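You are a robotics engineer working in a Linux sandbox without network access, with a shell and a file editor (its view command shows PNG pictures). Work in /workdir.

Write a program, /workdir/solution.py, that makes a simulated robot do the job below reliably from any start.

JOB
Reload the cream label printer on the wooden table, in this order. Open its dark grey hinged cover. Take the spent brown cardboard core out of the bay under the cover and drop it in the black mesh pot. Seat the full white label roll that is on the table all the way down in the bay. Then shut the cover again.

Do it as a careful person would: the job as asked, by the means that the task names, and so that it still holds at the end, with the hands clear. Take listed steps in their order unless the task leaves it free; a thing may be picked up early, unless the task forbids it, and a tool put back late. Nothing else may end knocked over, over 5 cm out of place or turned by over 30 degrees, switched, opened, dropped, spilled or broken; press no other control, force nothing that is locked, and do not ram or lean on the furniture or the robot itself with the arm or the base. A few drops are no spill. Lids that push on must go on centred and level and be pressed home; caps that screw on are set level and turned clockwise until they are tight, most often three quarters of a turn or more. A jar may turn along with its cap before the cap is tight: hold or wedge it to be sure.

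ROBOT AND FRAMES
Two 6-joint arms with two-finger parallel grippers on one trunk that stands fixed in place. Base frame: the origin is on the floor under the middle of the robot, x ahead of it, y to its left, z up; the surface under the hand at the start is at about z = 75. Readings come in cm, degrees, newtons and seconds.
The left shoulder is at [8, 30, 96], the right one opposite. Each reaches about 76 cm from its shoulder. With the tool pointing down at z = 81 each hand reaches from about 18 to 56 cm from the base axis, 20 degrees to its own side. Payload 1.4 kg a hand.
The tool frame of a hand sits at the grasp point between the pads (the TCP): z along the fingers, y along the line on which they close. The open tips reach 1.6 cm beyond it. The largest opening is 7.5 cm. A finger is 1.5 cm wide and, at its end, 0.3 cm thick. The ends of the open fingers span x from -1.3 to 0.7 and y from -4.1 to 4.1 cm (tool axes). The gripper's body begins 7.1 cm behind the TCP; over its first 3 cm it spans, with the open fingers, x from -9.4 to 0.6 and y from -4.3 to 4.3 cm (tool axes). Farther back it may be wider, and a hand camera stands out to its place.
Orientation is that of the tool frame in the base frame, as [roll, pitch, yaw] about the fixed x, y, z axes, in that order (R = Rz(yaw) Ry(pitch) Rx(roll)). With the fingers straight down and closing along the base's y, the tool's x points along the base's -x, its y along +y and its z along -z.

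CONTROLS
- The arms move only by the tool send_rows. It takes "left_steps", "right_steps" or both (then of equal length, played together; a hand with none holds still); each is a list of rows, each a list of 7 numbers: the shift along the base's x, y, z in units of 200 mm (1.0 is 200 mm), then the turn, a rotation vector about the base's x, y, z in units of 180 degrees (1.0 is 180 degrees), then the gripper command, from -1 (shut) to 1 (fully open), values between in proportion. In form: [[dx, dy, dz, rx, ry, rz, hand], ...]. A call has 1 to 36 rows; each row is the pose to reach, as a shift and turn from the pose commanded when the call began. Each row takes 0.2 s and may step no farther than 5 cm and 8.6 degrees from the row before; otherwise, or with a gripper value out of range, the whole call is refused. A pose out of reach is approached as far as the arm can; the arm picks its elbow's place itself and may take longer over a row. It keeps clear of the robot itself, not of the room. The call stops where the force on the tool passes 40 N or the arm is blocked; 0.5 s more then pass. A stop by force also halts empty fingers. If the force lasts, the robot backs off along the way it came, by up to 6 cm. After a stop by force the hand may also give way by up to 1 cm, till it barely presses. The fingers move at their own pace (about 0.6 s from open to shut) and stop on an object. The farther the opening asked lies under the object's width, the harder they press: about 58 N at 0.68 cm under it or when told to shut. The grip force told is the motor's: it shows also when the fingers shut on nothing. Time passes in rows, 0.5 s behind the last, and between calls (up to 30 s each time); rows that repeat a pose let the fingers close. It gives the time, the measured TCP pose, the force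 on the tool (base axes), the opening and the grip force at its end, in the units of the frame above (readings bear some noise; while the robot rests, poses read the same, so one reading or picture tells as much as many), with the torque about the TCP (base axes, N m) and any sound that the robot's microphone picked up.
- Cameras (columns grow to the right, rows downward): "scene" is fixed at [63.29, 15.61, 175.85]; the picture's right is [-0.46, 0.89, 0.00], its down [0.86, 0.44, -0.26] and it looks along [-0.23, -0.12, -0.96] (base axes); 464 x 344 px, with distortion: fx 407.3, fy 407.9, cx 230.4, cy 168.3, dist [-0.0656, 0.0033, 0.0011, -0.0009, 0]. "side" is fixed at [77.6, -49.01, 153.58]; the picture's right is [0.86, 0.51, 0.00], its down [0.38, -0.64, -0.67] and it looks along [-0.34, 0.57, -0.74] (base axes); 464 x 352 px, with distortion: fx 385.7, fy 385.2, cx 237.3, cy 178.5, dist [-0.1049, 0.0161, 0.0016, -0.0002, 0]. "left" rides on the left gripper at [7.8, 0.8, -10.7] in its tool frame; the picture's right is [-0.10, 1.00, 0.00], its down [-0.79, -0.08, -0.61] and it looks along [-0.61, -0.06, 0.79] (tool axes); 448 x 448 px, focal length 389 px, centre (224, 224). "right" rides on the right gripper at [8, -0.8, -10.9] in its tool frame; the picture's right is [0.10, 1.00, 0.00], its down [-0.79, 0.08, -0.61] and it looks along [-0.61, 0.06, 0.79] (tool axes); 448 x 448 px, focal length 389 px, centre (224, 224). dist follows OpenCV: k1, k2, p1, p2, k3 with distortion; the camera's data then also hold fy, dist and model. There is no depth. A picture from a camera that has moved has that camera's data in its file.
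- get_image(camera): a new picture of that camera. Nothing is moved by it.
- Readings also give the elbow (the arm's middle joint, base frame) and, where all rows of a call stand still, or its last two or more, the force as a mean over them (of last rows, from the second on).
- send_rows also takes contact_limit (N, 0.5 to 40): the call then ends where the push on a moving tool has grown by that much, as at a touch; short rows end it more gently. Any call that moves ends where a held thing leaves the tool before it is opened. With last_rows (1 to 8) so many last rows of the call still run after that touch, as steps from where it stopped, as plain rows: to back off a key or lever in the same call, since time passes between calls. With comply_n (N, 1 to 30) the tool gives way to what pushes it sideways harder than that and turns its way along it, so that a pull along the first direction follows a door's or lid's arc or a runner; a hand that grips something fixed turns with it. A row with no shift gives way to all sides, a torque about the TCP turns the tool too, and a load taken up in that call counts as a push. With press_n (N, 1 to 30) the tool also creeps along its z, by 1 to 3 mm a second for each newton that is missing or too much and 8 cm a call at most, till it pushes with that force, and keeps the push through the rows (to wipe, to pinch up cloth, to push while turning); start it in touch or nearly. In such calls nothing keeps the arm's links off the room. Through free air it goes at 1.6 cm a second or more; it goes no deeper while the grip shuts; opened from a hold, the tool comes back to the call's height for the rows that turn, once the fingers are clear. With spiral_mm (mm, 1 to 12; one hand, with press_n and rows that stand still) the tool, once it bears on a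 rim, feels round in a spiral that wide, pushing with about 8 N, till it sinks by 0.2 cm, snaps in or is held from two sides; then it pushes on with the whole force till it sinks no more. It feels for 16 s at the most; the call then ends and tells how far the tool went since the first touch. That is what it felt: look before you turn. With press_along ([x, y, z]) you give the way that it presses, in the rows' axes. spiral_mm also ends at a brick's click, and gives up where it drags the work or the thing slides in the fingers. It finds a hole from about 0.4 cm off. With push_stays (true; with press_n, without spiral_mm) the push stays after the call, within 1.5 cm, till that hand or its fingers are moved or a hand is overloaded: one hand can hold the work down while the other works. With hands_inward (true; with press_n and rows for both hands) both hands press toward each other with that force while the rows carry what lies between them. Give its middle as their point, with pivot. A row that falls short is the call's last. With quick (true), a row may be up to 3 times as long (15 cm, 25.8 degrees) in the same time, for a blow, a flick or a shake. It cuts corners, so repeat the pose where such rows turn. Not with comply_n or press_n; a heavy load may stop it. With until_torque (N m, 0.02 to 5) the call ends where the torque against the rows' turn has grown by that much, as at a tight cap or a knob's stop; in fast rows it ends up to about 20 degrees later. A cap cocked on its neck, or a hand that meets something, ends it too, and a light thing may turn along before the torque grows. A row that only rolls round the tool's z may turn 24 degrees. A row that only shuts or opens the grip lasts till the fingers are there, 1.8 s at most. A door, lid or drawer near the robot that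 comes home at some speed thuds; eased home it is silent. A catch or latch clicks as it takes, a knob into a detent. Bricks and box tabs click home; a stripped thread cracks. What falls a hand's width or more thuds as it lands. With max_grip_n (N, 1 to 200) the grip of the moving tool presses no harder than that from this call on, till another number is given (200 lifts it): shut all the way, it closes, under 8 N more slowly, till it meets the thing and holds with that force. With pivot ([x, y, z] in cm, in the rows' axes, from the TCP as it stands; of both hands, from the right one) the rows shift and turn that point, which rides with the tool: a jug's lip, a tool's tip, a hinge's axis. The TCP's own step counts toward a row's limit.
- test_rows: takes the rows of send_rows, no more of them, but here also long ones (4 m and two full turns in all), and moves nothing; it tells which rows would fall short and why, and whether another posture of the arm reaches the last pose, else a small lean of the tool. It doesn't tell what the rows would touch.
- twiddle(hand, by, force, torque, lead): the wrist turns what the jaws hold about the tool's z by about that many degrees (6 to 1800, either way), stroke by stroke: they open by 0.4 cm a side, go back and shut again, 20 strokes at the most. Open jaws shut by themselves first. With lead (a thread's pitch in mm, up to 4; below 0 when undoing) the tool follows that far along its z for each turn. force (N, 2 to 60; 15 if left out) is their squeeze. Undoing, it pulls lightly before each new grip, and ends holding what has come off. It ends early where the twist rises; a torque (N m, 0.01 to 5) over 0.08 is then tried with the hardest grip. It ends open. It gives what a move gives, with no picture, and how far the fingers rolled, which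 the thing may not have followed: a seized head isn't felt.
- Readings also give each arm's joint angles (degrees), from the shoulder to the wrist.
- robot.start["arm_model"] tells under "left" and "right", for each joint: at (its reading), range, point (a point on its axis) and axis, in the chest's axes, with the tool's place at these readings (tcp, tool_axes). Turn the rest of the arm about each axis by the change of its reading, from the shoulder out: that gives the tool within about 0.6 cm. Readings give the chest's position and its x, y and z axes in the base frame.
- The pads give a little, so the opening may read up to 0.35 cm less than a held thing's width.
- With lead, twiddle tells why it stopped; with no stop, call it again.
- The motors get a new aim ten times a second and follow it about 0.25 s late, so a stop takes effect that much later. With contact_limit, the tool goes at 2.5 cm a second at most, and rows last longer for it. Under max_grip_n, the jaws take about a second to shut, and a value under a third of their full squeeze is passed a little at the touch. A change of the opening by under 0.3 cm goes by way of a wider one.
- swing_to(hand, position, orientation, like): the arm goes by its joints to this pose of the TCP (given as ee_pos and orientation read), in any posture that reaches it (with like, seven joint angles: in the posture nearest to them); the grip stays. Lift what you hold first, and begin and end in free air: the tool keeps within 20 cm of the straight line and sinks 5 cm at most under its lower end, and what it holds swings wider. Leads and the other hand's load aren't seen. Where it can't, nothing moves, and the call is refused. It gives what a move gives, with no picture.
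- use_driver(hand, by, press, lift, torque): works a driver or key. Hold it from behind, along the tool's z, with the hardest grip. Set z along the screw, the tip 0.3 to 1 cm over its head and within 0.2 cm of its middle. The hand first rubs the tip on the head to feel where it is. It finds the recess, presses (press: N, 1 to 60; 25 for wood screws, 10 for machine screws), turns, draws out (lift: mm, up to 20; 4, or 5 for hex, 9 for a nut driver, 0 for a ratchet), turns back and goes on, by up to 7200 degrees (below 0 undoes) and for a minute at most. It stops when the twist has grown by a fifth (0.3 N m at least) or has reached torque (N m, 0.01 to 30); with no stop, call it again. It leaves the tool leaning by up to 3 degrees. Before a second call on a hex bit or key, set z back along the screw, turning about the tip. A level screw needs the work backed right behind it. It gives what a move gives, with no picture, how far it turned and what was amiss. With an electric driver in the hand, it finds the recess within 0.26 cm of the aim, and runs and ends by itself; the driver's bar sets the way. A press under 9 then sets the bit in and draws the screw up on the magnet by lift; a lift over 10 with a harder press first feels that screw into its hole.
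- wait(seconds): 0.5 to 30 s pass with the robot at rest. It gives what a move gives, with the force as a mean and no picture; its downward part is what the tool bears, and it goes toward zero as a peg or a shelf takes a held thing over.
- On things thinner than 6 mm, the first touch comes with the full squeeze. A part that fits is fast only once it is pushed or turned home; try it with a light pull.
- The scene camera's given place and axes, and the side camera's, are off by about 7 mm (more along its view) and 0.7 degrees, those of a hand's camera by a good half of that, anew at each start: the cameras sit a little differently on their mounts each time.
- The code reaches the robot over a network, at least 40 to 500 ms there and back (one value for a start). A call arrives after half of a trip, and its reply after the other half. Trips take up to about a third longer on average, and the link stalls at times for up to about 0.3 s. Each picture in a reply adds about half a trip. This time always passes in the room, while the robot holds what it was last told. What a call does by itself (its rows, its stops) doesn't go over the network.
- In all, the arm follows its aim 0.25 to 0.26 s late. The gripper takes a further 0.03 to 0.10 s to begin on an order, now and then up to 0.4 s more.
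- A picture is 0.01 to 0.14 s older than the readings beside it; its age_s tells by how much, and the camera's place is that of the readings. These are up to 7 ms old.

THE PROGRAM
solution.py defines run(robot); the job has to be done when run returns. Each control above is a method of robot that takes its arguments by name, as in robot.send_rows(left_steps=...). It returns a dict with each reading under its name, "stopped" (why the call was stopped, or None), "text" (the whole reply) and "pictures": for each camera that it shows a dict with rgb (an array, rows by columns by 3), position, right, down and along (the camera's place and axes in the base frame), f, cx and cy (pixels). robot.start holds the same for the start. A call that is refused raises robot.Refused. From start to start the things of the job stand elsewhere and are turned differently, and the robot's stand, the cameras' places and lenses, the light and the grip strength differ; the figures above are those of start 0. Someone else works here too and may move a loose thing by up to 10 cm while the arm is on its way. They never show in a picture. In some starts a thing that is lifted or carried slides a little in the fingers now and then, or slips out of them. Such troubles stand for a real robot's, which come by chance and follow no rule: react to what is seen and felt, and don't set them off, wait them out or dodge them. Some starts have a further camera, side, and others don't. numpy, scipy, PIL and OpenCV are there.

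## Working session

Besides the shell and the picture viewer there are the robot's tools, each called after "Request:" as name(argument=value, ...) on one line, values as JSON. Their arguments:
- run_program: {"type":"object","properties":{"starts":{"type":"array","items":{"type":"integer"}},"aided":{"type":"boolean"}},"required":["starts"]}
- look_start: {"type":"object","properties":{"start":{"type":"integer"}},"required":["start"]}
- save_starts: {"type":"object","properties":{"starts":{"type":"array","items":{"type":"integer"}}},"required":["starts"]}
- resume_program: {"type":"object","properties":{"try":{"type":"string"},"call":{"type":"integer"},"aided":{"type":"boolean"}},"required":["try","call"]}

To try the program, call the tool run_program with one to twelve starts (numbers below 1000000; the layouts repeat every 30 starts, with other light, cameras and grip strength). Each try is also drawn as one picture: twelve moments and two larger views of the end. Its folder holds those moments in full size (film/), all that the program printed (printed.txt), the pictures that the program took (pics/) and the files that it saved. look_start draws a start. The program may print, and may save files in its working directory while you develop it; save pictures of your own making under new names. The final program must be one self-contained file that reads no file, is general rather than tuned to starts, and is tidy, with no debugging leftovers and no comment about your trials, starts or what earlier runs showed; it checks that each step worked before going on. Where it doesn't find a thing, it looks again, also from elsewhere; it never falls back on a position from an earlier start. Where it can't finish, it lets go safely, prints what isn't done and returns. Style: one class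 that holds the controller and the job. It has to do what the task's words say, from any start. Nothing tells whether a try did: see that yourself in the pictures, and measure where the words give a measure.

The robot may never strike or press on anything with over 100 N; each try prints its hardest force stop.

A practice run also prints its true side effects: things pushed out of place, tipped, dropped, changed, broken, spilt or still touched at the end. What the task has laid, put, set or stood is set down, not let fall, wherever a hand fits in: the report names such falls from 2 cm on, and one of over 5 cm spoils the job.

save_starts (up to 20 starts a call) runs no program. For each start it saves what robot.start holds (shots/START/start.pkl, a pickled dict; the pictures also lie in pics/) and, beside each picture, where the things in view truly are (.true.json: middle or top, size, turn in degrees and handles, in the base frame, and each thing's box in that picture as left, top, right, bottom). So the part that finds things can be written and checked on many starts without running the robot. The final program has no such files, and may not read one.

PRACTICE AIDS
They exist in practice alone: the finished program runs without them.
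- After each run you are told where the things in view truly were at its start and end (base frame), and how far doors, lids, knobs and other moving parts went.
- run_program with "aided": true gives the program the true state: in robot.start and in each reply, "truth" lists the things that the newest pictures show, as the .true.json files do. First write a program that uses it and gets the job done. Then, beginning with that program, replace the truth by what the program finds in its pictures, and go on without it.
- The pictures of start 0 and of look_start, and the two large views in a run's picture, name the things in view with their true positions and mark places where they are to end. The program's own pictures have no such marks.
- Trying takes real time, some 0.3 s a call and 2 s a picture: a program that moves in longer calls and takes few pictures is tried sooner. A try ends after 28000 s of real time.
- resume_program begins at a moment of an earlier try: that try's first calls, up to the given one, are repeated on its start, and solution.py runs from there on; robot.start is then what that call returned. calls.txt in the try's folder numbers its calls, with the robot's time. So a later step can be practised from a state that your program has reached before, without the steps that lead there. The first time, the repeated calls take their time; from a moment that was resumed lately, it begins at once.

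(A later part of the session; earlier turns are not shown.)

```bash
sed -n 1010,1407p /workdir/solution.py
```

```text
        for y in (5, 20, -10):
            self.travel(hand, [self.reachable(hand, vec(34, y, TABLE + 32), tool_axes(-15, 10))])
            frame = find_printer(self.in_room(hand, self.hand_view(hand)), self.cover, *AREA)
            if frame is not None:
                self.set_printer(*frame)
                return
        raise RuntimeError('the printer is not to be seen')

    # ------------------------------------------------------------ taking, carrying, setting down

    def has_lost_hold(self, hand):
        return hand in self.held and self.reading[hand + '_opening'] < 2 * RADIUS[self.held[hand][0]] - 0.8

    def load(self, hand):
        """The held thing's name and its frame in the room."""
        (name, (own, top)), (pad, axes) = self.held[hand], self.pose(hand)
        return name, (axes @ own, pad + axes @ (top - PAD))

    def load_point(self, hand):
        """The point by which the held thing is steered, a little under its middle, from the pad in tool axes."""
        name, (own, top) = self.held[hand]
        return top - 0.6 * LENGTH[name] * own[:, 2] - PAD

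    def upright_lean(self, hand):
        """The lean of the hand at which the held thing stands upright."""
        _, (own, _) = self.held[hand]
        return np.degrees(np.arctan2(-own[0, 2], -own[2, 2]))

    def carrying(self, hand, foot, heading, leans=(0, 70)):
        """The pose in which the held thing's foot is at that place, as upright as leans and reach allow."""
        name, upright = self.held[hand][0], self.upright_lean(hand)
        lean = np.clip(upright, *leans)
        slant = np.radians(abs(lean - upright))
        height = 0.4 * LENGTH[name] * np.cos(slant) + RADIUS[name] * np.sin(slant)
        return self.reachable(hand, foot + height * UP, tool_axes(heading, lean), self.load_point(hand))

    def way_out(self, hand):
        """From over the printer, the poses that lead to the hand's own side, past cover and buttons."""
        pad, axes = self.pose(hand)
        _, y, z = self.from_printer(pad)
        if y * HANDS[hand] > 10:
            return []
        return [self.reachable(hand, self.in_printer(-3.5, aside, z), axes) for aside in (y, 12 * HANDS[hand])]

    def plan_grip(self, hand, name):
        """The roomiest grip: the thing's frame with its top at the fingers, depth, the hand's axes and way in."""
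        frame, options = self.things[name], []
        bearing, lying = self.bearing(hand, frame[1]), tilt(frame) > 50
        if lying:
            for end in (frame, moved(name, frame, np.zeros(3), 180 * unit(np.cross(frame[0][:, 2], UP)))):
                along = end[0][:, 2]
                options += [(end, turn(along * roll) @ tool_axes(heading_of(along) + aside, lean),
                             ((lean + 5) / 20) ** 2 + (roll / 50) ** 2)
                            for lean in range(-10, 41, 5) for roll in range(-40, 41, 10)
                            for aside in ((-20, -10, 0, 10, 20) if name == 'core' else (0,))]
        else:
            best, scope = (self.plan_seating(hand)[1], 10) if name == 'roll' else (30, 25)
            options = [(frame, tool_axes(bearing + aside, lean), (aside / 80) ** 2 + ((lean - best) / scope) ** 2)
                       for aside in range(-75, 76, 5) for lean in range(12, 53, 2)]

        def way_in(axes):
            if name == 'roll' and not lying:        # from the side, where its roundness guides the fingers
                back = np.cross(UP, axes[:, 1])
                return [a * back + b * UP for a, b in ((4.5, 7), (3.5, 3), (3.5, 0), (1.8, 0), (0, 0))]
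            return [-axes[:, 2] * away for away in (9, 5, 2.2, 0.3 * lying)]

        def cost(depth, frame, axes, awkward):
            pads = frame[1] - depth * frame[0][:, 2] + np.array(way_in(axes)[::-1] + [2 * UP, 10 * UP])
            askew = (axes[:, 1] @ frame[0][:, 2] / 0.3) ** 2
            return self.cramp(hand, pads, axes, GRIP_OPENING[name], obstacles) + awkward + askew - 0.5 * depth

        obstacles = self.solids(name)
        depth, frame, axes, _ = min(((depth, *option) for option in options for depth in GRIP_DEPTHS[name]),
                                    key=lambda grip: cost(*grip))
        return frame, depth, axes, way_in(axes)

    def take(self, hand, name):
        """Closes in on the thing, looking at each stage, grips it and lifts it to the carrying height."""
        def spot():
            return self.things[name][1] - depth * self.things[name][0][:, 2]

        def look(spread):
            view = self.hand_view(hand)
            if self.in_bay(name):
                self.look_at_printer(hand, view)
                frame = self.measure(self.in_room(hand, view), name, [self.things[name]], [0.4, 0.4, 0.2, 2, 2, 0.1],
                                     self.solids(name))
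                if frame is not None:
                    self.things[name] = frame
                    return
            elif self.look_on_table(hand, view, name, spread):
                return
            raise RuntimeError(f'the {name} is no longer where it was')

        self.things[name], depth, axes, way_in = self.plan_grip(hand, name)
        first = spot() + way_in[0]
        self.set_opening(hand, GRIP_OPENING[name])
        way = [self.reachable(hand, first, axes)]
        if not self.in_bay(name):
            way = self.way_out(hand) + [self.reachable(hand, vec(*first[:2], CARRY + 7), axes)] + way
        self.travel(hand, way)
        look(1.1)
        for k, offset in enumerate(way_in[1:]):
            self.settle(hand, *self.reachable(hand, spot() + offset, axes), GRIP_PLAY[name] if k else 0.3, 0.7)
            look(0.4)
        pad, axes = self.pose(hand)
        if np.linalg.norm(spot() - pad) > 0.9:
            raise RuntimeError(f'the fingers do not get round the {name}')
        if abs(self.grip(hand, GRIP_FORCE[name]) - 2 * RADIUS[name]) > 0.5:
            raise RuntimeError(f'the fingers missed the {name}')
        own, top = self.things.pop(name)
        own = axes.T @ own
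        own = turn(np.degrees(np.cross(own[:, 2], unit(own[:, 2] * (1, 0, 1))))) @ own      # the pads set it straight
        self.held[hand] = name, (own, (axes.T @ (top - pad) + PAD) * (1, 0, 1))
        self.lift(hand)

    def lift(self, hand):
        pad, axes = self.pose(hand)
        heights = np.linspace(0, max(CARRY - lowest(*self.load(hand)), 0.1), 6)[1:]
        self.travel(hand, [self.reachable(hand, pad + height * UP, axes) for height in heights], 1.0)
        self.look_at_load(hand, self.hand_view(hand))

    def let_go(self, hand, opening):
        """Opens the fingers and draws them up and away."""
        name, frame = self.load(hand)
        self.things[name] = frame
        del self.held[hand]
        self.set_opening(hand, opening)
        pad, axes = self.pose(hand)
        away = unit(UP - 0.5 * axes[:, 2])
        self.move(hand, [self.reachable(hand, pad + distance * away, axes @ turn([0, -0.7 * distance, 0]))
                         for distance in (2.5, 6)], 0.7)

    def set_aside(self, hand):
        """Stands the held thing on a free spot of the table."""
        name, obstacles, options = self.held[hand][0], self.solids(), []
        for heading in HANDS[hand] * np.arange(-35, 1, 5):
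            for reach in range(38, 55, 4):
                foot = self.links[hand].base * (1, 1, 0) + turn([0, 0, heading]) @ vec(reach, 0, TABLE)
                pad, axes = self.carrying(hand, foot, heading)
                room = min(distances(solid, foot + UP) for solid in obstacles + self.clutter) - RADIUS[name]
                options.append((self.cramp(hand, [pad], axes, FULL_OPENING, obstacles) + max(0, 7 - room) ** 2
                                - 0.1 * min(self.slack(hand, pad, axes), 10), heading, *foot[:2]))
        _, heading, x, y = min(options)
        self.travel(hand, self.way_out(hand) + [self.carrying(hand, vec(x, y, CARRY), heading)], 1.5)
        self.look_at_load(hand, self.hand_view(hand))
        self.settle(hand, *self.carrying(hand, vec(x, y, TABLE + 3), heading), 0.3, 0.8)
        self.move(hand, [self.carrying(hand, vec(x, y, TABLE), heading)], 0.4)
        self.let_go(hand, FULL_OPENING)

    # ------------------------------------------------------------ the cover

    def lift_cover(self, hand):
        """Pinches the ends of the tab and raises the cover far enough for a finger to get under."""
        start = self.cover if self.cover > 3 else 0.0
        above = vec(0, 0, 0.65)
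        axes = self.reachable(hand, self.on_cover(start + 14, TAB) + above, tool_axes(self.facing(), 20))[1]
        self.set_opening(hand, 6.6)
        spot = self.on_cover(start, TAB) + above
        self.sight_printer(hand, spot + 2.5 * UP, axes)
        self.settle(hand, spot + 0.7 * UP, axes, 0.25)
        if not self.look_at_printer(hand, self.hand_view(hand)):
            raise RuntimeError('the printer is no longer where it was')
        self.settle(hand, spot, axes, 0.15, 0.4)
        if abs(self.grip(hand, 16) - TAB_WIDTH) > 0.5:
            raise RuntimeError("the fingers missed the cover's tab")
        self.lag[hand] = 0.8 * UP
        self.move(hand, [self.reachable(hand, self.on_cover(angle, TAB) + above, axes)
                         for angle in np.linspace(start, 42, 12)[1:]], 0.8)
        self.cover = 36.0
        self.set_opening(hand, 6.6)
        pad, axes = self.pose(hand)
        self.travel(hand, [self.reachable(hand, pad + self.printer[0] @ vec(-0.5, 0, 2), axes)], 1)

    def push_cover_open(self, hand):
        """Sets the shut fingers under the raised cover and swings it back."""
        def at(angle, radius=11.3):
            lean = np.interp(angle, (20, 100), (52, 58))
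            return self.reachable(hand, self.on_cover(angle, vec(-radius, 0, -1.3)), tool_axes(self.facing(), lean))

        start = min(max(self.cover - 9, 17.0), 80.0)
        self.set_opening(hand, 0.3)
        self.travel(hand, [at(start + 4, 17.5), at(start, 15.5)])
        self.settle(hand, *at(start, 15.5), 0.4)
        self.move(hand, [at(angle) for angle in np.linspace(start, COVER_OPEN - 3, 20)], 1.0)
        self.settle(hand, *at(COVER_OPEN), 0.25, 0.4, 3)
        self.cover = COVER_OPEN
        self.travel(hand, [at(80)])
        self.set_opening(hand, FULL_OPENING)

    def open_cover(self, hand):
        axes = tool_axes(self.facing(), 25)
        self.sight_printer(hand, self.in_printer(-12, 0, RIM + 12), axes)
        if self.cover < 22:
            self.lift_cover(hand)
            self.sight_printer(hand, self.in_printer(-11, 0, RIM + 13), axes)
        if 22 <= self.cover < COVER_OPEN - 4:
            self.push_cover_open(hand)
            self.sight_printer(hand, self.in_printer(-8, 6 * HANDS[hand], RIM + 10),
                               tool_axes(self.facing() - 25 * HANDS[hand], 30))
        if self.cover < COVER_OPEN - 5:
            raise RuntimeError('the cover is not open')

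    def shut_cover(self, hand):
        """Reaches round the cover's side with the shut fingers, draws it down and eases it home."""
        side = HANDS[hand]

        def at(angle, above, aside=4.8):
            heading = self.facing() - side * np.interp(angle, (0, 70), (45, 65))
            lean = np.interp(angle, (10, 80), (35, 75))
            return self.reachable(hand, self.on_cover(angle, vec(-9.5, side * aside, above)), tool_axes(heading, lean))

        def sight():
            self.sight_printer(hand, self.in_printer(-8, 6 * side, RIM + 9), tool_axes(self.facing() - 30 * side, 30))

        sight()
        start = max(self.cover, 12.0)
        self.set_opening(hand, 0.3)
        beside = self.reachable(hand, self.in_printer(-2, 13 * side, RIM + 13), at(start, 4)[1])
        self.travel(hand, [beside, at(start, 0, 12), at(start, 4, 10)], 2)
        self.settle(hand, *at(start, 4, 10), 0.5)
        self.move(hand, [at(start, 4)] + [at(angle, 1.6) for angle in np.linspace(start, 12, 20)], 1.0)
        self.move(hand, [at(angle, 1.4) for angle in np.linspace(10, 0, 10)], 0.3)
        for above in (1.1, 0.7, 0.3, -0.1, -0.5):
            if 'click' in self.reading['text']:
                break
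            self.move(hand, [at(0, above)], 0.2)
        self.travel(hand, [at(0, 6)], 1)
        self.cover = 0.0
        self.set_opening(hand, FULL_OPENING)
        sight()
        if self.cover > 1.5:
            raise RuntimeError('the cover is still ajar')

    # ------------------------------------------------------------ core and roll

    def drop_core(self, hand):
        """Takes the held core to the pot and lets it go as far down in it as the hand gets."""
        heading, rim = self.bearing(hand, self.things['pot'][1]), LENGTH['pot']
        laid_back, opening = 85, 3.8

        def at(x, y, z, lean=34, dip=DIP):
            foot = self.things['pot'][1] + turn([0, 0, heading]) @ vec(x, y, z - rim)
            pad, axes = self.carrying(hand, foot, heading, (0, lean))
            return vec(*pad[:2], max(pad[2], TABLE + rim - dip)), axes

        def look(spread, core_in_sight):
            view = self.hand_view(hand)
            if core_in_sight:
                self.look_at_load(hand, view)
            if not self.look_on_table(hand, view, 'pot', spread):
                del self.things['pot']
                raise RuntimeError('the pot is no longer where it was')

        self.travel(hand, self.way_out(hand) + [at(-5, -5 * HANDS[hand], CARRY - TABLE)], 1.6)
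        look(1.2, True)
        self.settle(hand, *at(0, 0, rim + 1.8), 0.3)
        look(0.5, True)
        if self.upright_lean(hand) > 70:        # it goes in only from a hand that lies back, above the rim
            heading += min(sorted(range(-70, 71, 10), key=abs), key=lambda aside: round(self.cramp(
                hand, [self.things['pot'][1] + 2 * UP], tool_axes(heading + aside, laid_back), opening,
                self.solids('pot')), 1))
            self.travel(hand, [at(0, 0, rim + 1.8, laid_back)], 1.6)
            self.settle(hand, *at(0, 0, rim + 1.8, laid_back), 0.3)
            self.settle(hand, *at(0, 0, rim / 2, laid_back, -2), 0.3, tries=3)
        else:
            self.settle(hand, *at(0, 0, rim - 2.5), 0.3)
            look(0.5, False)
            self.settle(hand, *at(0.4, 0, POT_FLOOR + 0.8 if tilt(self.load(hand)[1]) < 15 else rim / 2), 0.3, tries=3)
            look(0.4, False)
        self.let_go(hand, opening)
        del self.things['core']

    def remove_core(self, hand):
        if 'pot' not in self.things:
            self.find(hand, 'pot')
        if hand not in self.held:
            if not self.look_in_bay(hand, 'core'):
                if self.look_in_pot(hand):
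                    return
                self.park(hand)
                self.find(hand, 'pot')
                self.find(hand, 'core')
            self.take(hand, 'core')
        self.drop_core(hand)
        if not self.look_in_pot(hand):
            raise RuntimeError('the core is not in the pot')

    def roll_is_seated(self, hand):
        if not self.look_in_bay(hand, 'roll'):
            return False
        frame = self.things['roll']
        return tilt(frame) < 6 and frame[1][2] < TABLE + BAY_FLOOR + LENGTH['roll'] + 0.6

    def plan_seating(self, hand):
        """The heading and lean with which the hand has the most room and reach to lower the roll into the bay."""
        pads, printer = [self.in_printer(0, 0, RIM + z) for z in (5, -DIP)], printer_solids(self.printer, self.cover)
        ways = [(self.facing() - HANDS[hand] * aside, lean) for aside in range(36, 61, 2) for lean in range(40, 51)]
        return min(ways, key=lambda way: self.cramp(hand, pads, tool_axes(*way), FULL_OPENING, printer))

    def seat_roll(self, hand):
        """Takes the held roll in over the bay's side and lowers it onto the floor."""
        side, (heading, lean), height = HANDS[hand], self.plan_seating(hand), CARRY - TABLE

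        def at(x, y, z):
            pad, axes = self.carrying(hand, self.in_printer(x, y, z), heading, (lean - 3, lean + 2))
            return vec(*pad[:2], max(pad[2], TABLE + RIM - DIP)), axes

        pad, axes = self.pose(hand)
        x, y, z = self.from_printer(pad)
        if y * side > 8:
            aside = side * max(y * side, 13)
            self.travel(hand, [self.reachable(hand, self.in_printer(min(x, -3.5), aside, z), axes),
                               at(-3.5, 13 * side, height)], 1.6)
            self.look_at_load(hand, self.hand_view(hand))
        self.travel(hand, [at(-3.5, 4 * side, height)], 1.6)
        for z in (height - 1, RIM - 2, BAY_FLOOR + 2.6):
            view = self.hand_view(hand)
            if not self.look_at_printer(hand, view, [self.cover] if z > RIM else None):
                raise RuntimeError('the printer is no longer where it was')
            self.look_at_load(hand, view)
            self.settle(hand, *at(0, 0, z), 0.28, 0.8, 4)
        self.look_at_printer(hand, self.hand_view(hand))
        self.settle(hand, *at(0.15, -0.15 * side, BAY_FLOOR), 0.28, 0.4, 3)
        self.let_go(hand, FULL_OPENING)

    def load_roll(self, hand):
        if hand not in self.held:
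            if self.roll_lifted and self.roll_is_seated(hand):
                return
            if 'roll' not in self.things or not self.in_bay('roll'):
                self.park(hand)
                self.find(hand, 'roll')
            self.roll_lifted = True
            self.take(hand, 'roll')
        if not 15 < self.upright_lean(hand) < 70:       # too aslant for the bay: stand it up and take it anew
            self.set_aside(hand)
            self.park(hand)
            self.find(hand, 'roll')
            self.take(hand, 'roll')
        self.seat_roll(hand)
        if not self.roll_is_seated(hand):
            raise RuntimeError('the roll is not seated')

    # ------------------------------------------------------------ the whole job

    def back_off(self, hand):
        """Gets a hand clear after trouble: straight up with what it still holds, else open and away."""
        if hand in self.held:
            self.reading = self.robot.wait(seconds=1)
            if not self.has_lost_hold(hand):
                self.lift(hand)
                self.travel(hand, [self.pose(hand)] + self.way_out(hand), 1.6)
                return
            del self.held[hand]
        if self.reading[hand + '_opening'] > self.opening[hand] + 0.5:
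            self.set_opening(hand, min(self.reading[hand + '_opening'] + 1.5, FULL_OPENING))
        pad, axes = self.pose(hand)
        self.travel(hand, [self.reachable(hand, pad - 5 * axes[:, 2], axes)], 1)
        self.set_opening(hand, FULL_OPENING)
        self.park(hand)

    def attempt(self, step, hand):
        """Does a step and parks the hand, with fresh tries. Gives what went wrong last, or None."""
        trouble = None
        for _ in range(TRIES):
            try:
                if trouble:
                    self.back_off(hand)
                    if self.printer is not None:
                        self.locate_printer()
                step(hand)
                self.park(hand)
                return None
            except (RuntimeError, self.robot.Refused) as error:
                trouble = str(error)
        return trouble

    def give_up(self, hand):
        self.back_off(hand)
        if hand in self.held:
            self.set_aside(hand)

    def run(self):
        steps = [('finding the printer', self.survey, 'left'), ('opening the cover', self.open_cover, 'left'),
                 ('dropping the core in the pot', self.remove_core, 'right'),
                 ('seating the roll', self.load_roll, 'left'), ('shutting the cover', self.shut_cover, 'left')]
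        for k, (_, step, hand) in enumerate(steps):
            trouble = self.attempt(step, hand)
            if trouble:
                self.attempt(self.give_up, hand)
                print(f'Stopped: {trouble}. Not done: ' + ', '.join(name for name, _, _ in steps[k:]) + '.')
                return
        print('The core is in the pot, the roll is seated and the cover is shut.')


def run(robot):
    Reloader(robot).run()
```

Request:
run_program(starts=[980593,871814,287565,965626,390827,703849,598190,458430,530371,403952,446403,399844])

```text
start 980593: the program ran to its end; ended at 222 s after 118 calls; force stops 0; side effects: none; picture: runs/034_start980593/film.png
truly, at the start (base frame, cm): label printer lid middle [48.1, 8.0, 85.9], turned to -0.0 degrees (shut 0.0, open 105.0); pen pot middle [36.5, -15.1, 79.9], turned 74.0 degrees; label roll middle [39.6, 29.3, 79.0], turned -169.0 degrees; packing tape roll middle [44.9, 46.1, 81.0], turned -89.0 degrees; print button middle [38.4, 12.2, 85.6], slid to -0.0 (shut 0.0, open 0.3); label printer middle [40.2, 8.0, 80.2], turned -90.0 degrees; printer power switch middle [38.4, 3.6, 85.6], turned to 12.0 degrees (shut -12.0, open 12.0); label printer cord middle [63.3, -4.9, 78.5]; gashed adapter box lid middle [78.6, 24.9, 79.8], turned to -0.0 degrees (shut 0.0, open 170.0); flat adapter box lid middle [78.7, 36.6, 79.8], turned to -0.0 degrees (shut 0.0, open 170.0); gashed adapter box middle [78.6, 24.5, 77.4], turned -92.0 degrees; flat adapter box middle [78.7, 36.2, 77.4], turned -92.0 degrees; long box lid middle [79.6, 50.4, 82.9], turned to -0.0 degrees (shut 0.0, open 170.0)
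truly, at the end (base frame, cm): label printer lid middle [48.1, 8.0, 85.9], turned to -0.0 degrees (shut 0.0, open 105.0); spent label core middle [37.0, -14.9, 79.4], turned -115.0 degrees; pen pot middle [36.5, -15.1, 79.9], turned 74.0 degrees; label roll middle [48.3, 7.9, 81.0], turned 130.0 degrees; packing tape roll middle [44.9, 46.1, 81.0], turned -89.0 degrees; print button middle [38.4, 12.2, 85.6], slid to -0.0 (shut 0.0, open 0.3)
truly, parts that move: label printer lid turns from 0 (shut) to 105 (open) degrees: -0 at the start, -0 to 105 on the way, -0 at the end; print button slides from 0 (shut) to 3 (open) mm: -0 at the start, -0 to -0 on the way, -0 at the end; printer power switch turns from -12 (shut) to 12 (open) degrees: 12 at the start, 12 to 12 on the way, 12 at the end; gashed adapter box lid turns from 0 (shut) to 170 (open) degrees: -0 at the start, -0 to -0 on the way, -0 at the end; flat adapter box lid turns from 0 (shut) to 170 (open) degrees: -0 at the start, -0 to -0 on the way, -0 at the end; long box lid turns from 0 (shut) to 170 (open) degrees: -0 at the start, -0 to -0 on the way, -0 at the end
The core is in the pot, the roll is seated and the cover is shut.

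start 871814: the program ran to its end; ended at 232 s after 123 calls; force stops 0; side effects: none; picture: runs/034_start871814/film.png
truly, at the start (base frame, cm): label printer lid middle [48.1, -2.0, 85.9], turned to -0.0 degrees (shut 0.0, open 105.0); pen pot middle [47.7, -24.0, 79.9], turned 49.0 degrees; label roll middle [48.8, 18.2, 79.0], turned -152.0 degrees; packing tape roll middle [44.9, 36.1, 81.0], turned -89.0 degrees; free end of the packing tape roll middle [44.8, 42.0, 79.1], turned to 0.0 degrees (shut -10.0, open 178.0); printer power switch middle [38.4, -6.4, 85.6], turned to 12.0 degrees (shut -12.0, open 12.0); print button middle [38.4, 2.2, 85.6], slid to -0.0 (shut 0.0, open 0.3); label printer middle [40.2, -2.0, 80.2], turned -90.0 degrees; label printer cord middle [63.3, -14.9, 78.5]; flat adapter box lid middle [78.7, 26.6, 79.8], turned to -0.0 degrees (shut 0.0, open 170.0); small flat box lid middle [71.3, 53.1, 78.4], turned to -0.0 degrees (shut 0.0, open 170.0); flat adapter box middle [78.7, 26.2, 77.4], turned -92.0 degrees; small flat box middle [71.7, 53.1, 76.7], turned -90.0 degrees; long box lid middle [79.6, 40.4, 82.9], turned to -0.0 degrees (shut 0.0, open 170.0); label printer plug middle [74.7, -9.9, 77.1], turned -86.0 degrees; gashed adapter box lid middle [78.6, 14.9, 79.8], turned to -0.0 degrees (shut 0.0, open 170.0)
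truly, at the end (base frame, cm): label printer lid middle [48.1, -2.0, 85.9], turned to -0.0 degrees (shut 0.0, open 105.0); spent label core middle [48.3, -23.8, 79.4], turned -101.0 degrees; pen pot middle [47.7, -24.0, 79.9], turned 49.0 degrees; label roll middle [48.3, -2.2, 81.0], turned 171.0 degrees; packing tape roll middle [44.9, 36.1, 81.0], turned -89.0 degrees; free end of the full spare tape roll middle [27.4, 79.0, 98.4], turned to 0.0 degrees (shut -10.0, open 178.0); full spare tape roll middle [26.0, 85.0, 98.4], turned -90.0 degrees
truly, parts that move: label printer lid turns from 0 (shut) to 105 (open) degrees: -0 at the start, -0 to 100.7 on the way, -0 at the end; free end of the packing tape roll turns from -10 (shut) to 178 (open) degrees: 0 at the start, 0 to 0 on the way, 0 at the end; printer power switch turns from -12 (shut) to 12 (open) degrees: 12 at the start, 12 to 12 on the way, 12 at the end; print button slides from 0 (shut) to 3 (open) mm: -0 at the start, -0 to -0 on the way, -0 at the end; flat adapter box lid turns from 0 (shut) to 170 (open) degrees: -0 at the start, -0 to -0 on the way, -0 at the end; small flat box lid turns from 0 (shut) to 170 (open) degrees: -0 at the start, -0 to -0 on the way, -0 at the end; long box lid turns from 0 (shut) to 170 (open) degrees: -0 at the start, -0 to -0 on the way, -0 at the end; gashed adapter box lid turns from 0 (shut) to 170 (open) degrees: -0 at the start, -0 to -0 on the way, -0 at the end
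The core is in the pot, the roll is seated and the cover is shut.

start 287565: the program ran to its end; ended at 206 s after 116 calls; force stops 0; side effects: none; picture: runs/034_start287565/film.png
truly, at the start (base frame, cm): label printer lid middle [48.1, 8.0, 85.9], turned to -0.0 degrees (shut 0.0, open 105.0); pen pot middle [44.4, -11.9, 79.9], turned -119.0 degrees; label roll middle [49.9, 27.1, 79.0], turned 18.0 degrees; print button middle [38.4, 12.2, 85.6], slid to -0.0 (shut 0.0, open 0.3); packing tape roll middle [44.9, 46.1, 81.0], turned -89.0 degrees; label printer middle [40.2, 8.0, 80.2], turned -90.0 degrees; printer power switch middle [38.4, 3.6, 85.6], turned to 12.0 degrees (shut -12.0, open 12.0); label printer cord middle [63.3, -4.9, 78.5]; gashed adapter box lid middle [78.6, 24.9, 79.8], turned to -0.0 degrees (shut 0.0, open 170.0); flat adapter box lid middle [78.7, 36.6, 79.8], turned to -0.0 degrees (shut 0.0, open 170.0); gashed adapter box middle [78.6, 24.5, 77.4], turned -92.0 degrees; flat adapter box middle [78.7, 36.2, 77.4], turned -92.0 degrees
truly, at the end (base frame, cm): label printer lid middle [48.1, 8.0, 85.9], turned to -0.0 degrees (shut 0.0, open 105.0); spent label core middle [44.9, -11.7, 79.4], turned -107.0 degrees; pen pot middle [44.4, -11.9, 79.9], turned -119.0 degrees; label roll middle [48.3, 7.7, 81.0], turned -37.0 degrees; packing tape roll middle [44.9, 46.1, 81.0], turned -89.0 degrees; print button middle [38.4, 12.2, 85.6], slid to -0.0 (shut 0.0, open 0.3)
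truly, parts that move: label printer lid turns from 0 (shut) to 105 (open) degrees: -0 at the start, -0 to 105 on the way, -0 at the end; print button slides from 0 (shut) to 3 (open) mm: -0 at the start, -0 to -0 on the way, -0 at the end; printer power switch turns from -12 (shut) to 12 (open) degrees: 12 at the start, 12 to 12 on the way, 12 at the end; gashed adapter box lid turns from 0 (shut) to 170 (open) degrees: -0 at the start, -0 to -0 on the way, -0 at the end; flat adapter box lid turns from 0 (shut) to 170 (open) degrees: -0 at the start, -0 to -0 on the way, -0 at the end; long box lid turns from 0 (shut) to 170 (open) degrees: -0 at the start, -0 to -0 on the way, -0 at the end
The core is in the pot, the roll is seated and the cover is shut.

start 965626: the program ran to its end; ended at 247 s after 122 calls; force stops 0; side effects: none; picture: runs/034_start965626/film.png
truly, at the start (base frame, cm): label printer lid middle [48.1, 3.0, 85.9], turned to -0.0 degrees (shut 0.0, open 105.0); pen pot middle [43.6, -31.5, 79.9], turned 155.0 degrees; label roll middle [51.3, 25.5, 79.0], turned -1.0 degrees; packing tape roll middle [44.9, 41.1, 81.0], turned -89.0 degrees; print button middle [38.4, 7.2, 85.6], slid to -0.0 (shut 0.0, open 0.3); label printer middle [40.2, 3.0, 80.2], turned -90.0 degrees; printer power switch middle [38.4, -1.4, 85.6], turned to 12.0 degrees (shut -12.0, open 12.0); label printer cord middle [63.3, -9.9, 78.5]; flat adapter box lid middle [78.7, 31.6, 79.8], turned to -0.0 degrees (shut 0.0, open 170.0); flat adapter box middle [78.7, 31.2, 77.4], turned -92.0 degrees; gashed adapter box lid middle [78.6, 19.9, 79.8], turned to -0.0 degrees (shut 0.0, open 170.0); gashed adapter box middle [78.6,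 19.5, 77.4], turned -92.0 degrees; long box lid middle [79.6, 45.4, 82.9], turned to -0.0 degrees (shut 0.0, open 170.0); small flat box lid middle [71.3, 58.1, 78.4], turned to -0.0 degrees (shut 0.0, open 170.0); long box middle [79.6, 45.7, 78.9], turned -95.0 degrees; small flat box middle [71.7, 58.1, 76.7], turned -90.0 degrees
truly, at the end (base frame, cm): label printer lid middle [48.1, 3.0, 85.9], turned to -0.0 degrees (shut 0.0, open 105.0); spent label core middle [44.2, -31.5, 79.4], turned -143.0 degrees; pen pot middle [43.6, -31.5, 79.9], turned 155.0 degrees; label roll middle [48.4, 3.0, 81.0], turned -59.0 degrees; packing tape roll middle [44.9, 41.1, 81.0], turned -89.0 degrees; free end of the full spare tape roll middle [27.4, 84.0, 98.4], turned to 0.0 degrees (shut -10.0, open 178.0); print button middle [38.4, 7.2, 85.6], slid to -0.0 (shut 0.0, open 0.3); full spare tape roll middle [26.0, 90.0, 98.4], turned -90.0 degrees
truly, parts that move: label printer lid turns from 0 (shut) to 105 (open) degrees: -0 at the start, -0 to 105 on the way, -0 at the end; print button slides from 0 (shut) to 3 (open) mm: -0 at the start, -0 to -0 on the way, -0 at the end; printer power switch turns from -12 (shut) to 12 (open) degrees: 12 at the start, 12 to 12 on the way, 12 at the end; flat adapter box lid turns from 0 (shut) to 170 (open) degrees: -0 at the start, -0 to -0 on the way, -0 at the end; gashed adapter box lid turns from 0 (shut) to 170 (open) degrees: -0 at the start, -0 to -0 on the way, -0 at the end; long box lid turns from 0 (shut) to 170 (open) degrees: -0 at the start, -0 to -0 on the way, -0 at the end; small flat box lid turns from 0 (shut) to 170 (open) degrees: -0 at the start, -0 to -0 on the way, -0 at the end; free end of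 the full spare tape roll turns from -10 (shut) to 178 (open) degrees: 0 at the start, 0 to 0 on the way, 0 at the end
The core is in the pot, the roll is seated and the cover is shut.

start 390827: the program ran to its end; ended at 211 s after 122 calls; force stops 0; side effects: none; picture: runs/034_start390827/film.png
truly, at the start (base frame, cm): label printer lid middle [53.1, 8.0, 85.9], turned to -0.0 degrees (shut 0.0, open 105.0); pen pot middle [49.1, -22.7, 79.9], turned -114.0 degrees; label roll middle [42.0, 27.2, 79.0], turned 105.0 degrees; print button middle [43.4, 12.2, 85.6], slid to -0.0 (shut 0.0, open 0.3); packing tape roll middle [49.9, 46.1, 81.0], turned -89.0 degrees; label printer middle [45.2, 8.0, 80.2], turned -90.0 degrees; printer power switch middle [43.4, 3.6, 85.6], turned to 12.0 degrees (shut -12.0, open 12.0); label printer cord middle [68.3, -4.9, 78.5]
truly, at the end (base frame, cm): label printer lid middle [53.1, 8.0, 85.9], turned to -0.0 degrees (shut 0.0, open 105.0); spent label core middle [49.4, -22.8, 79.4], turned -135.0 degrees; pen pot middle [49.1, -22.7, 79.9], turned -114.0 degrees; label roll middle [53.2, 8.0, 81.0], turned 62.0 degrees; packing tape roll middle [49.9, 46.1, 81.0], turned -89.0 degrees; free end of the full spare tape roll middle [32.4, 89.0, 98.4], turned to 0.0 degrees (shut -10.0, open 178.0); print button middle [43.4, 12.2, 85.6], slid to -0.0 (shut 0.0, open 0.3)
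truly, parts that move: label printer lid turns from 0 (shut) to 105 (open) degrees: -0 at the start, -0 to 100.3 on the way, -0 at the end; print button slides from 0 (shut) to 3 (open) mm: -0 at the start, -0 to -0 on the way, -0 at the end; printer power switch turns from -12 (shut) to 12 (open) degrees: 12 at the start, 12 to 12 on the way, 12 at the end; free end of the full spare tape roll turns from -10 (shut) to 178 (open) degrees: 0 at the start, 0 to 0 on the way, 0 at the end; gashed adapter box lid turns from 0 (shut) to 170 (open) degrees: -0 at the start, -0 to -0 on the way, -0 at the end; flat adapter box lid turns from 0 (shut) to 170 (open) degrees: -0 at the start, -0 to -0 on the way, -0 at the end; long box lid turns from 0 (shut) to 170 (open) degrees: -0 at the start, -0 to -0 on the way, -0 at the end
The core is in the pot, the roll is seated and the cover is shut.

start 703849: the program ran to its end; ended at 203 s after 121 calls; force stops 0; side effects: none; picture: runs/034_start703849/film.png
truly, at the start (base frame, cm): label printer lid middle [53.1, -2.0, 85.9], turned to -0.0 degrees (shut 0.0, open 105.0); pen pot middle [51.7, -23.8, 79.9], turned -8.0 degrees; label roll middle [49.2, 19.1, 79.0], turned 73.0 degrees; packing tape roll middle [49.9, 36.1, 81.0], turned -89.0 degrees; free end of the packing tape roll middle [49.8, 42.0, 79.1], turned to 0.0 degrees (shut -10.0, open 178.0); printer power switch middle [43.4, -6.4, 85.6], turned to 12.0 degrees (shut -12.0, open 12.0); print button middle [43.4, 2.2, 85.6], slid to -0.0 (shut 0.0, open 0.3); label printer middle [45.2, -2.0, 80.2], turned -90.0 degrees; label printer cord middle [68.3, -14.9, 78.5]; small flat box lid middle [76.3, 53.1, 78.4], turned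 to -0.0 degrees (shut 0.0, open 170.0); flat adapter box lid middle [83.7, 26.6, 79.8], turned to -0.0 degrees (shut 0.0, open 170.0)
truly, at the end (base frame, cm): label printer lid middle [53.1, -2.0, 85.9], turned to -0.0 degrees (shut 0.0, open 105.0); spent label core middle [52.4, -23.7, 79.4], turned -106.0 degrees; pen pot middle [51.7, -23.8, 79.9], turned -8.0 degrees; label roll middle [53.2, -2.2, 81.0], turned 17.0 degrees; packing tape roll middle [49.9, 36.1, 81.0], turned -89.0 degrees
truly, parts that move: label printer lid turns from 0 (shut) to 105 (open) degrees: -0 at the start, -0 to 103.2 on the way, -0 at the end; free end of the packing tape roll turns from -10 (shut) to 178 (open) degrees: 0 at the start, 0 to 0 on the way, 0 at the end; printer power switch turns from -12 (shut) to 12 (open) degrees: 12 at the start, 12 to 12 on the way, 12 at the end; print button slides from 0 (shut) to 3 (open) mm: -0 at the start, -0 to -0 on the way, -0 at the end; small flat box lid turns from 0 (shut) to 170 (open) degrees: -0 at the start, -0 to -0 on the way, -0 at the end; flat adapter box lid turns from 0 (shut) to 170 (open) degrees: -0 at the start, -0 to -0 on the way, -0 at the end; gashed adapter box lid turns from 0 (shut) to 170 (open) degrees: -0 at the start, -0 to -0 on the way, -0 at the end; long box lid turns from 0 (shut) to 170 (open) degrees: -0 at the start, -0 to -0 on the way, -0 at the end
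The core is in the pot, the roll is seated and the cover is shut.

start 598190: the program ran to its end; ended at 213 s after 122 calls; force stops 0; side effects: none; picture: runs/034_start598190/film.png
truly, at the start (base frame, cm): label printer lid middle [53.1, 3.0, 85.9], turned to -0.0 degrees (shut 0.0, open 105.0); pen pot middle [49.7, -30.0, 79.9], turned -160.0 degrees; label roll middle [50.7, 18.8, 79.0], turned 180.0 degrees; packing tape roll middle [49.9, 41.1, 81.0], turned -89.0 degrees; print button middle [43.4, 7.2, 85.6], slid to -0.0 (shut 0.0, open 0.3); printer power switch middle [43.4, -1.4, 85.6], turned to 12.0 degrees (shut -12.0, open 12.0); label printer middle [45.2, 3.0, 80.2], turned -90.0 degrees; label printer cord middle [68.3, -9.9, 78.5]; flat adapter box lid middle [83.7, 31.6, 79.8], turned to -0.0 degrees (shut 0.0, open 170.0)
truly, at the end (base frame, cm): label printer lid middle [53.1, 3.0, 85.9], turned to -0.0 degrees (shut 0.0, open 105.0); spent label core middle [50.3, -30.0, 79.4], turned -130.0 degrees; pen pot middle [49.7, -30.0, 79.9], turned -160.0 degrees; label roll middle [53.5, 2.9, 81.0], turned 133.0 degrees; packing tape roll middle [49.9, 41.1, 81.0], turned -89.0 degrees; free end of the full spare tape roll middle [32.4, 84.0, 98.4], turned to 0.0 degrees (shut -10.0, open 178.0); full spare tape roll middle [31.0, 90.0, 98.4], turned -90.0 degrees
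truly, parts that move: label printer lid turns from 0 (shut) to 105 (open) degrees: -0 at the start, -0 to 103.4 on the way, -0 at the end; print button slides from 0 (shut) to 3 (open) mm: -0 at the start, -0 to -0 on the way, -0 at the end; printer power switch turns from -12 (shut) to 12 (open) degrees: 12 at the start, 12 to 12 on the way, 12 at the end; flat adapter box lid turns from 0 (shut) to 170 (open) degrees: -0 at the start, -0 to -0 on the way, -0 at the end; free end of the full spare tape roll turns from -10 (shut) to 178 (open) degrees: 0 at the start, 0 to 0 on the way, 0 at the end; gashed adapter box lid turns from 0 (shut) to 170 (open) degrees: -0 at the start, -0 to -0 on the way, -0 at the end; long box lid turns from 0 (shut) to 170 (open) degrees: -0 at the start, -0 to -0 on the way, -0 at the end
The core is in the pot, the roll is seated and the cover is shut.

start 458430: the program ran to its end; ended at 246 s after 123 calls; force stops 0; side effects: none; picture: runs/034_start458430/film.png
truly, at the start (base frame, cm): label printer lid middle [53.1, 3.0, 85.9], turned to -0.0 degrees (shut 0.0, open 105.0); pen pot middle [41.7, -26.8, 79.9], turned 41.0 degrees; label roll middle [58.2, 28.6, 79.0], turned -86.0 degrees; packing tape roll middle [49.9, 41.1, 81.0], turned -89.0 degrees; print button middle [43.4, 7.2, 85.6], slid to -0.0 (shut 0.0, open 0.3); printer power switch middle [43.4, -1.4, 85.6], turned to 12.0 degrees (shut -12.0, open 12.0); label printer middle [45.2, 3.0, 80.2], turned -90.0 degrees; label printer cord middle [68.3, -9.9, 78.5]; flat adapter box lid middle [83.7, 31.6, 79.8], turned to -0.0 degrees (shut 0.0, open 170.0)
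truly, at the end (base frame, cm): label printer lid middle [53.1, 3.0, 85.9], turned to -0.0 degrees (shut 0.0, open 105.0); spent label core middle [42.4, -26.9, 79.4], turned -103.0 degrees; pen pot middle [41.7, -26.8, 79.9], turned 41.0 degrees; label roll middle [52.8, 3.5, 81.0], turned -170.0 degrees; packing tape roll middle [49.9, 41.1, 81.0], turned -89.0 degrees
truly, parts that move: label printer lid turns from 0 (shut) to 105 (open) degrees: -0 at the start, -0 to 101.9 on the way, -0 at the end; print button slides from 0 (shut) to 3 (open) mm: -0 at the start, -0 to -0 on the way, -0 at the end; printer power switch turns from -12 (shut) to 12 (open) degrees: 12 at the start, 12 to 12 on the way, 12 at the end; flat adapter box lid turns from 0 (shut) to 170 (open) degrees: -0 at the start, -0 to -0 on the way, -0 at the end; gashed adapter box lid turns from 0 (shut) to 170 (open) degrees: -0 at the start, -0 to -0 on the way, -0 at the end; long box lid turns from 0 (shut) to 170 (open) degrees: -0 at the start, -0 to -0 on the way, -0 at the end; small flat box lid turns from 0 (shut) to 170 (open) degrees: -0 at the start, -0 to -0 on the way, -0 at the end
The core is in the pot, the roll is seated and the cover is shut.

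start 530371: the program ran to its end; ended at 199 s after 117 calls; force stops 0; side effects: none; picture: runs/034_start530371/film.png
truly, at the start (base frame, cm): label printer lid middle [53.1, 8.0, 85.9], turned to -0.0 degrees (shut 0.0, open 105.0); pen pot middle [58.0, -11.6, 79.9], turned 152.0 degrees; label roll middle [41.2, 36.8, 79.0], turned 7.0 degrees; print button middle [43.4, 12.2, 85.6], slid to -0.0 (shut 0.0, open 0.3); packing tape roll middle [49.9, 46.1, 81.0], turned -89.0 degrees; label printer middle [45.2, 8.0, 80.2], turned -90.0 degrees; printer power switch middle [43.4, 3.6, 85.6], turned to 12.0 degrees (shut -12.0, open 12.0); label printer cord middle [68.3, -4.9, 78.5]; gashed adapter box lid middle [83.6, 24.9, 79.8], turned to -0.0 degrees (shut 0.0, open 170.0)
truly, at the end (base frame, cm): label printer lid middle [53.1, 8.0, 85.9], turned to -0.0 degrees (shut 0.0, open 105.0); spent label core middle [58.2, -11.6, 79.4], turned -115.0 degrees; pen pot middle [58.0, -11.6, 79.9], turned 152.0 degrees; label roll middle [53.0, 8.1, 81.0], turned -60.0 degrees; packing tape roll middle [49.9, 46.1, 81.0], turned -89.0 degrees; print button middle [43.4, 12.2, 85.6], slid to -0.0 (shut 0.0, open 0.3)
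truly, parts that move: label printer lid turns from 0 (shut) to 105 (open) degrees: -0 at the start, -0 to 102.1 on the way, -0 at the end; print button slides from 0 (shut) to 3 (open) mm: -0 at the start, -0 to -0 on the way, -0 at the end; printer power switch turns from -12 (shut) to 12 (open) degrees: 12 at the start, 12 to 12 on the way, 12 at the end; gashed adapter box lid turns from 0 (shut) to 170 (open) degrees: -0 at the start, -0 to -0 on the way, -0 at the end; flat adapter box lid turns from 0 (shut) to 170 (open) degrees: -0 at the start, -0 to -0 on the way, -0 at the end; free end of the packing tape roll turns from -10 (shut) to 178 (open) degrees: 0 at the start, 0 to 0 on the way, 0 at the end; small flat box lid turns from 0 (shut) to 170 (open) degrees: -0 at the start, -0 to -0 on the way, -0 at the end; long box lid turns from 0 (shut) to 170 (open) degrees: -0 at the start, -0 to -0 on the way, -0 at the end
The core is in the pot, the roll is seated and the cover is shut.

start 403952: the program ran to its end; ended at 217 s after 124 calls; force stops 0; side effects: none; picture: runs/034_start403952/film.png
truly, at the start (base frame, cm): label printer lid middle [53.1, 3.0, 85.9], turned to -0.0 degrees (shut 0.0, open 105.0); pen pot middle [44.3, -11.7, 79.9], turned 15.0 degrees; label roll middle [57.4, 24.1, 79.0], turned 8.0 degrees; packing tape roll middle [49.9, 41.1, 81.0], turned -89.0 degrees; print button middle [43.4, 7.2, 85.6], slid to -0.0 (shut 0.0, open 0.3); label printer middle [45.2, 3.0, 80.2], turned -90.0 degrees; printer power switch middle [43.4, -1.4, 85.6], turned to 12.0 degrees (shut -12.0, open 12.0); label printer cord middle [68.3, -9.9, 78.5]; flat adapter box lid middle [83.7, 31.6, 79.8],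 turned to -0.0 degrees (shut 0.0, open 170.0)
truly, at the end (base frame, cm): label printer lid middle [53.1, 3.0, 85.9], turned to -0.0 degrees (shut 0.0, open 105.0); spent label core middle [45.0, -11.6, 79.4], turned -95.0 degrees; pen pot middle [44.3, -11.7, 79.9], turned 15.0 degrees; label roll middle [53.2, 3.0, 81.0], turned -48.0 degrees; packing tape roll middle [49.9, 41.1, 81.0], turned -89.0 degrees; free end of the full spare tape roll middle [32.4, 84.0, 98.4], turned to 0.0 degrees (shut -10.0, open 178.0); full spare tape roll middle [31.0, 90.0, 98.4], turned -90.0 degrees
truly, parts that move: label printer lid turns from 0 (shut) to 105 (open) degrees: -0 at the start, -0 to 103 on the way, -0 at the end; print button slides from 0 (shut) to 3 (open) mm: -0 at the start, -0 to -0 on the way, -0 at the end; printer power switch turns from -12 (shut) to 12 (open) degrees: 12 at the start, 12 to 12 on the way, 12 at the end; flat adapter box lid turns from 0 (shut) to 170 (open) degrees: -0 at the start, -0 to -0 on the way, -0 at the end; free end of the full spare tape roll turns from -10 (shut) to 178 (open) degrees: 0 at the start, 0 to 0 on the way, 0 at the end; gashed adapter box lid turns from 0 (shut) to 170 (open) degrees: -0 at the start, -0 to -0 on the way, -0 at the end; long box lid turns from 0 (shut) to 170 (open) degrees: -0 at the start, -0 to -0 on the way, -0 at the end
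The core is in the pot, the roll is seated and the cover is shut.

start 446403: the program ran to its end; ended at 204 s after 120 calls; force stops 0; side effects: none; picture: runs/034_start446403/film.png
truly, at the start (base frame, cm): label printer lid middle [53.1, 3.0, 85.9], turned to -0.0 degrees (shut 0.0, open 105.0); pen pot middle [53.3, -22.6, 79.9], turned 20.0 degrees; label roll middle [40.5, 23.1, 79.0], turned -159.0 degrees; packing tape roll middle [49.9, 41.1, 81.0], turned -89.0 degrees; print button middle [43.4, 7.2, 85.6], slid to -0.0 (shut 0.0, open 0.3); printer power switch middle [43.4, -1.4, 85.6], turned to 12.0 degrees (shut -12.0, open 12.0); label printer middle [45.2, 3.0, 80.2], turned -90.0 degrees; label printer cord middle [68.3, -9.9, 78.5]; flat adapter box lid middle [83.7, 31.6, 79.8], turned to -0.0 degrees (shut 0.0, open 170.0)
truly, at the end (base frame, cm): label printer lid middle [53.1, 3.0, 85.9], turned to -0.0 degrees (shut 0.0, open 105.0); spent label core middle [53.9, -22.5, 79.4], turned -121.0 degrees; pen pot middle [53.3, -22.6, 79.9], turned 20.0 degrees; label roll middle [53.3, 3.2, 81.0], turned 153.0 degrees; packing tape roll middle [49.9, 41.1, 81.0], turned -89.0 degrees
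truly, parts that move: label printer lid turns from 0 (shut) to 105 (open) degrees: -0 at the start, -0 to 103.3 on the way, -0 at the end; print button slides from 0 (shut) to 3 (open) mm: -0 at the start, -0 to -0 on the way, -0 at the end; printer power switch turns from -12 (shut) to 12 (open) degrees: 12 at the start, 12 to 12 on the way, 12 at the end; flat adapter box lid turns from 0 (shut) to 170 (open) degrees: -0 at the start, -0 to -0 on the way, -0 at the end; gashed adapter box lid turns from 0 (shut) to 170 (open) degrees: -0 at the start, -0 to -0 on the way, -0 at the end
The core is in the pot, the roll is seated and the cover is shut.

start 399844: the program ran to its end; ended at 204 s after 122 calls; force stops 0; side effects: none; picture: runs/034_start399844/film.png
truly, at the start (base frame, cm): label printer lid middle [48.1, 3.0, 85.9], turned to -0.0 degrees (shut 0.0, open 105.0); pen pot middle [45.0, -15.5, 79.9], turned 17.0 degrees; label roll middle [38.8, 28.8, 79.0], turned -156.0 degrees; packing tape roll middle [44.9, 41.1, 81.0], turned -89.0 degrees; print button middle [38.4, 7.2, 85.6], slid to -0.0 (shut 0.0, open 0.3); label printer middle [40.2, 3.0, 80.2], turned -90.0 degrees; printer power switch middle [38.4, -1.4, 85.6], turned to 12.0 degrees (shut -12.0, open 12.0); label printer cord middle [63.3, -9.9, 78.5]; flat adapter box lid middle [78.7, 31.6, 79.8], turned to -0.0 degrees (shut 0.0, open 170.0); flat adapter box middle [78.7, 31.2, 77.4], turned -92.0 degrees; gashed adapter box lid middle [78.6, 19.9, 79.8], turned to -0.0 degrees (shut 0.0, open 170.0); gashed adapter box middle [78.6, 19.5, 77.4], turned -92.0 degrees; long box lid middle [79.6, 45.4, 82.9], turned to -0.0 degrees (shut 0.0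, open 170.0); small flat box lid middle [71.3, 58.1, 78.4], turned to -0.0 degrees (shut 0.0, open 170.0); label printer plug middle [74.7, -4.9, 77.1], turned -86.0 degrees; long box middle [79.6, 45.7, 78.9], turned -95.0 degrees
truly, at the end (base frame, cm): label printer lid middle [48.1, 3.0, 85.9], turned to -0.0 degrees (shut 0.0, open 105.0); spent label core middle [45.7, -15.5, 79.4], turned -91.0 degrees; pen pot middle [45.0, -15.5, 79.9], turned 17.0 degrees; label roll middle [48.1, 3.2, 81.0], turned 154.0 degrees; packing tape roll middle [44.9, 41.1, 81.0], turned -89.0 degrees; free end of the full spare tape roll middle [27.4, 84.0, 98.4], turned to 0.0 degrees (shut -10.0, open 178.0); full spare tape roll middle [26.0, 90.0, 98.4], turned -90.0 degrees
truly, parts that move: label printer lid turns from 0 (shut) to 105 (open) degrees: -0 at the start, -0 to 100.9 on the way, -0 at the end; print button slides from 0 (shut) to 3 (open) mm: -0 at the start, -0 to -0 on the way, -0 at the end; printer power switch turns from -12 (shut) to 12 (open) degrees: 12 at the start, 12 to 12 on the way, 12 at the end; flat adapter box lid turns from 0 (shut) to 170 (open) degrees: -0 at the start, -0 to -0 on the way, -0 at the end; gashed adapter box lid turns from 0 (shut) to 170 (open) degrees: -0 at the start, -0 to -0 on the way, -0 at the end; long box lid turns from 0 (shut) to 170 (open) degrees: -0 at the start, -0 to -0 on the way, -0 at the end; small flat box lid turns from 0 (shut) to 170 (open) degrees: -0 at the start, -0 to -0 on the way, -0 at the end; free end of the full spare tape roll turns from -10 (shut) to 178 (open) degrees: 0 at the start, 0 to 0 on the way, 0 at the end
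The core is in the pot, the roll is seated and the cover is shut.
```

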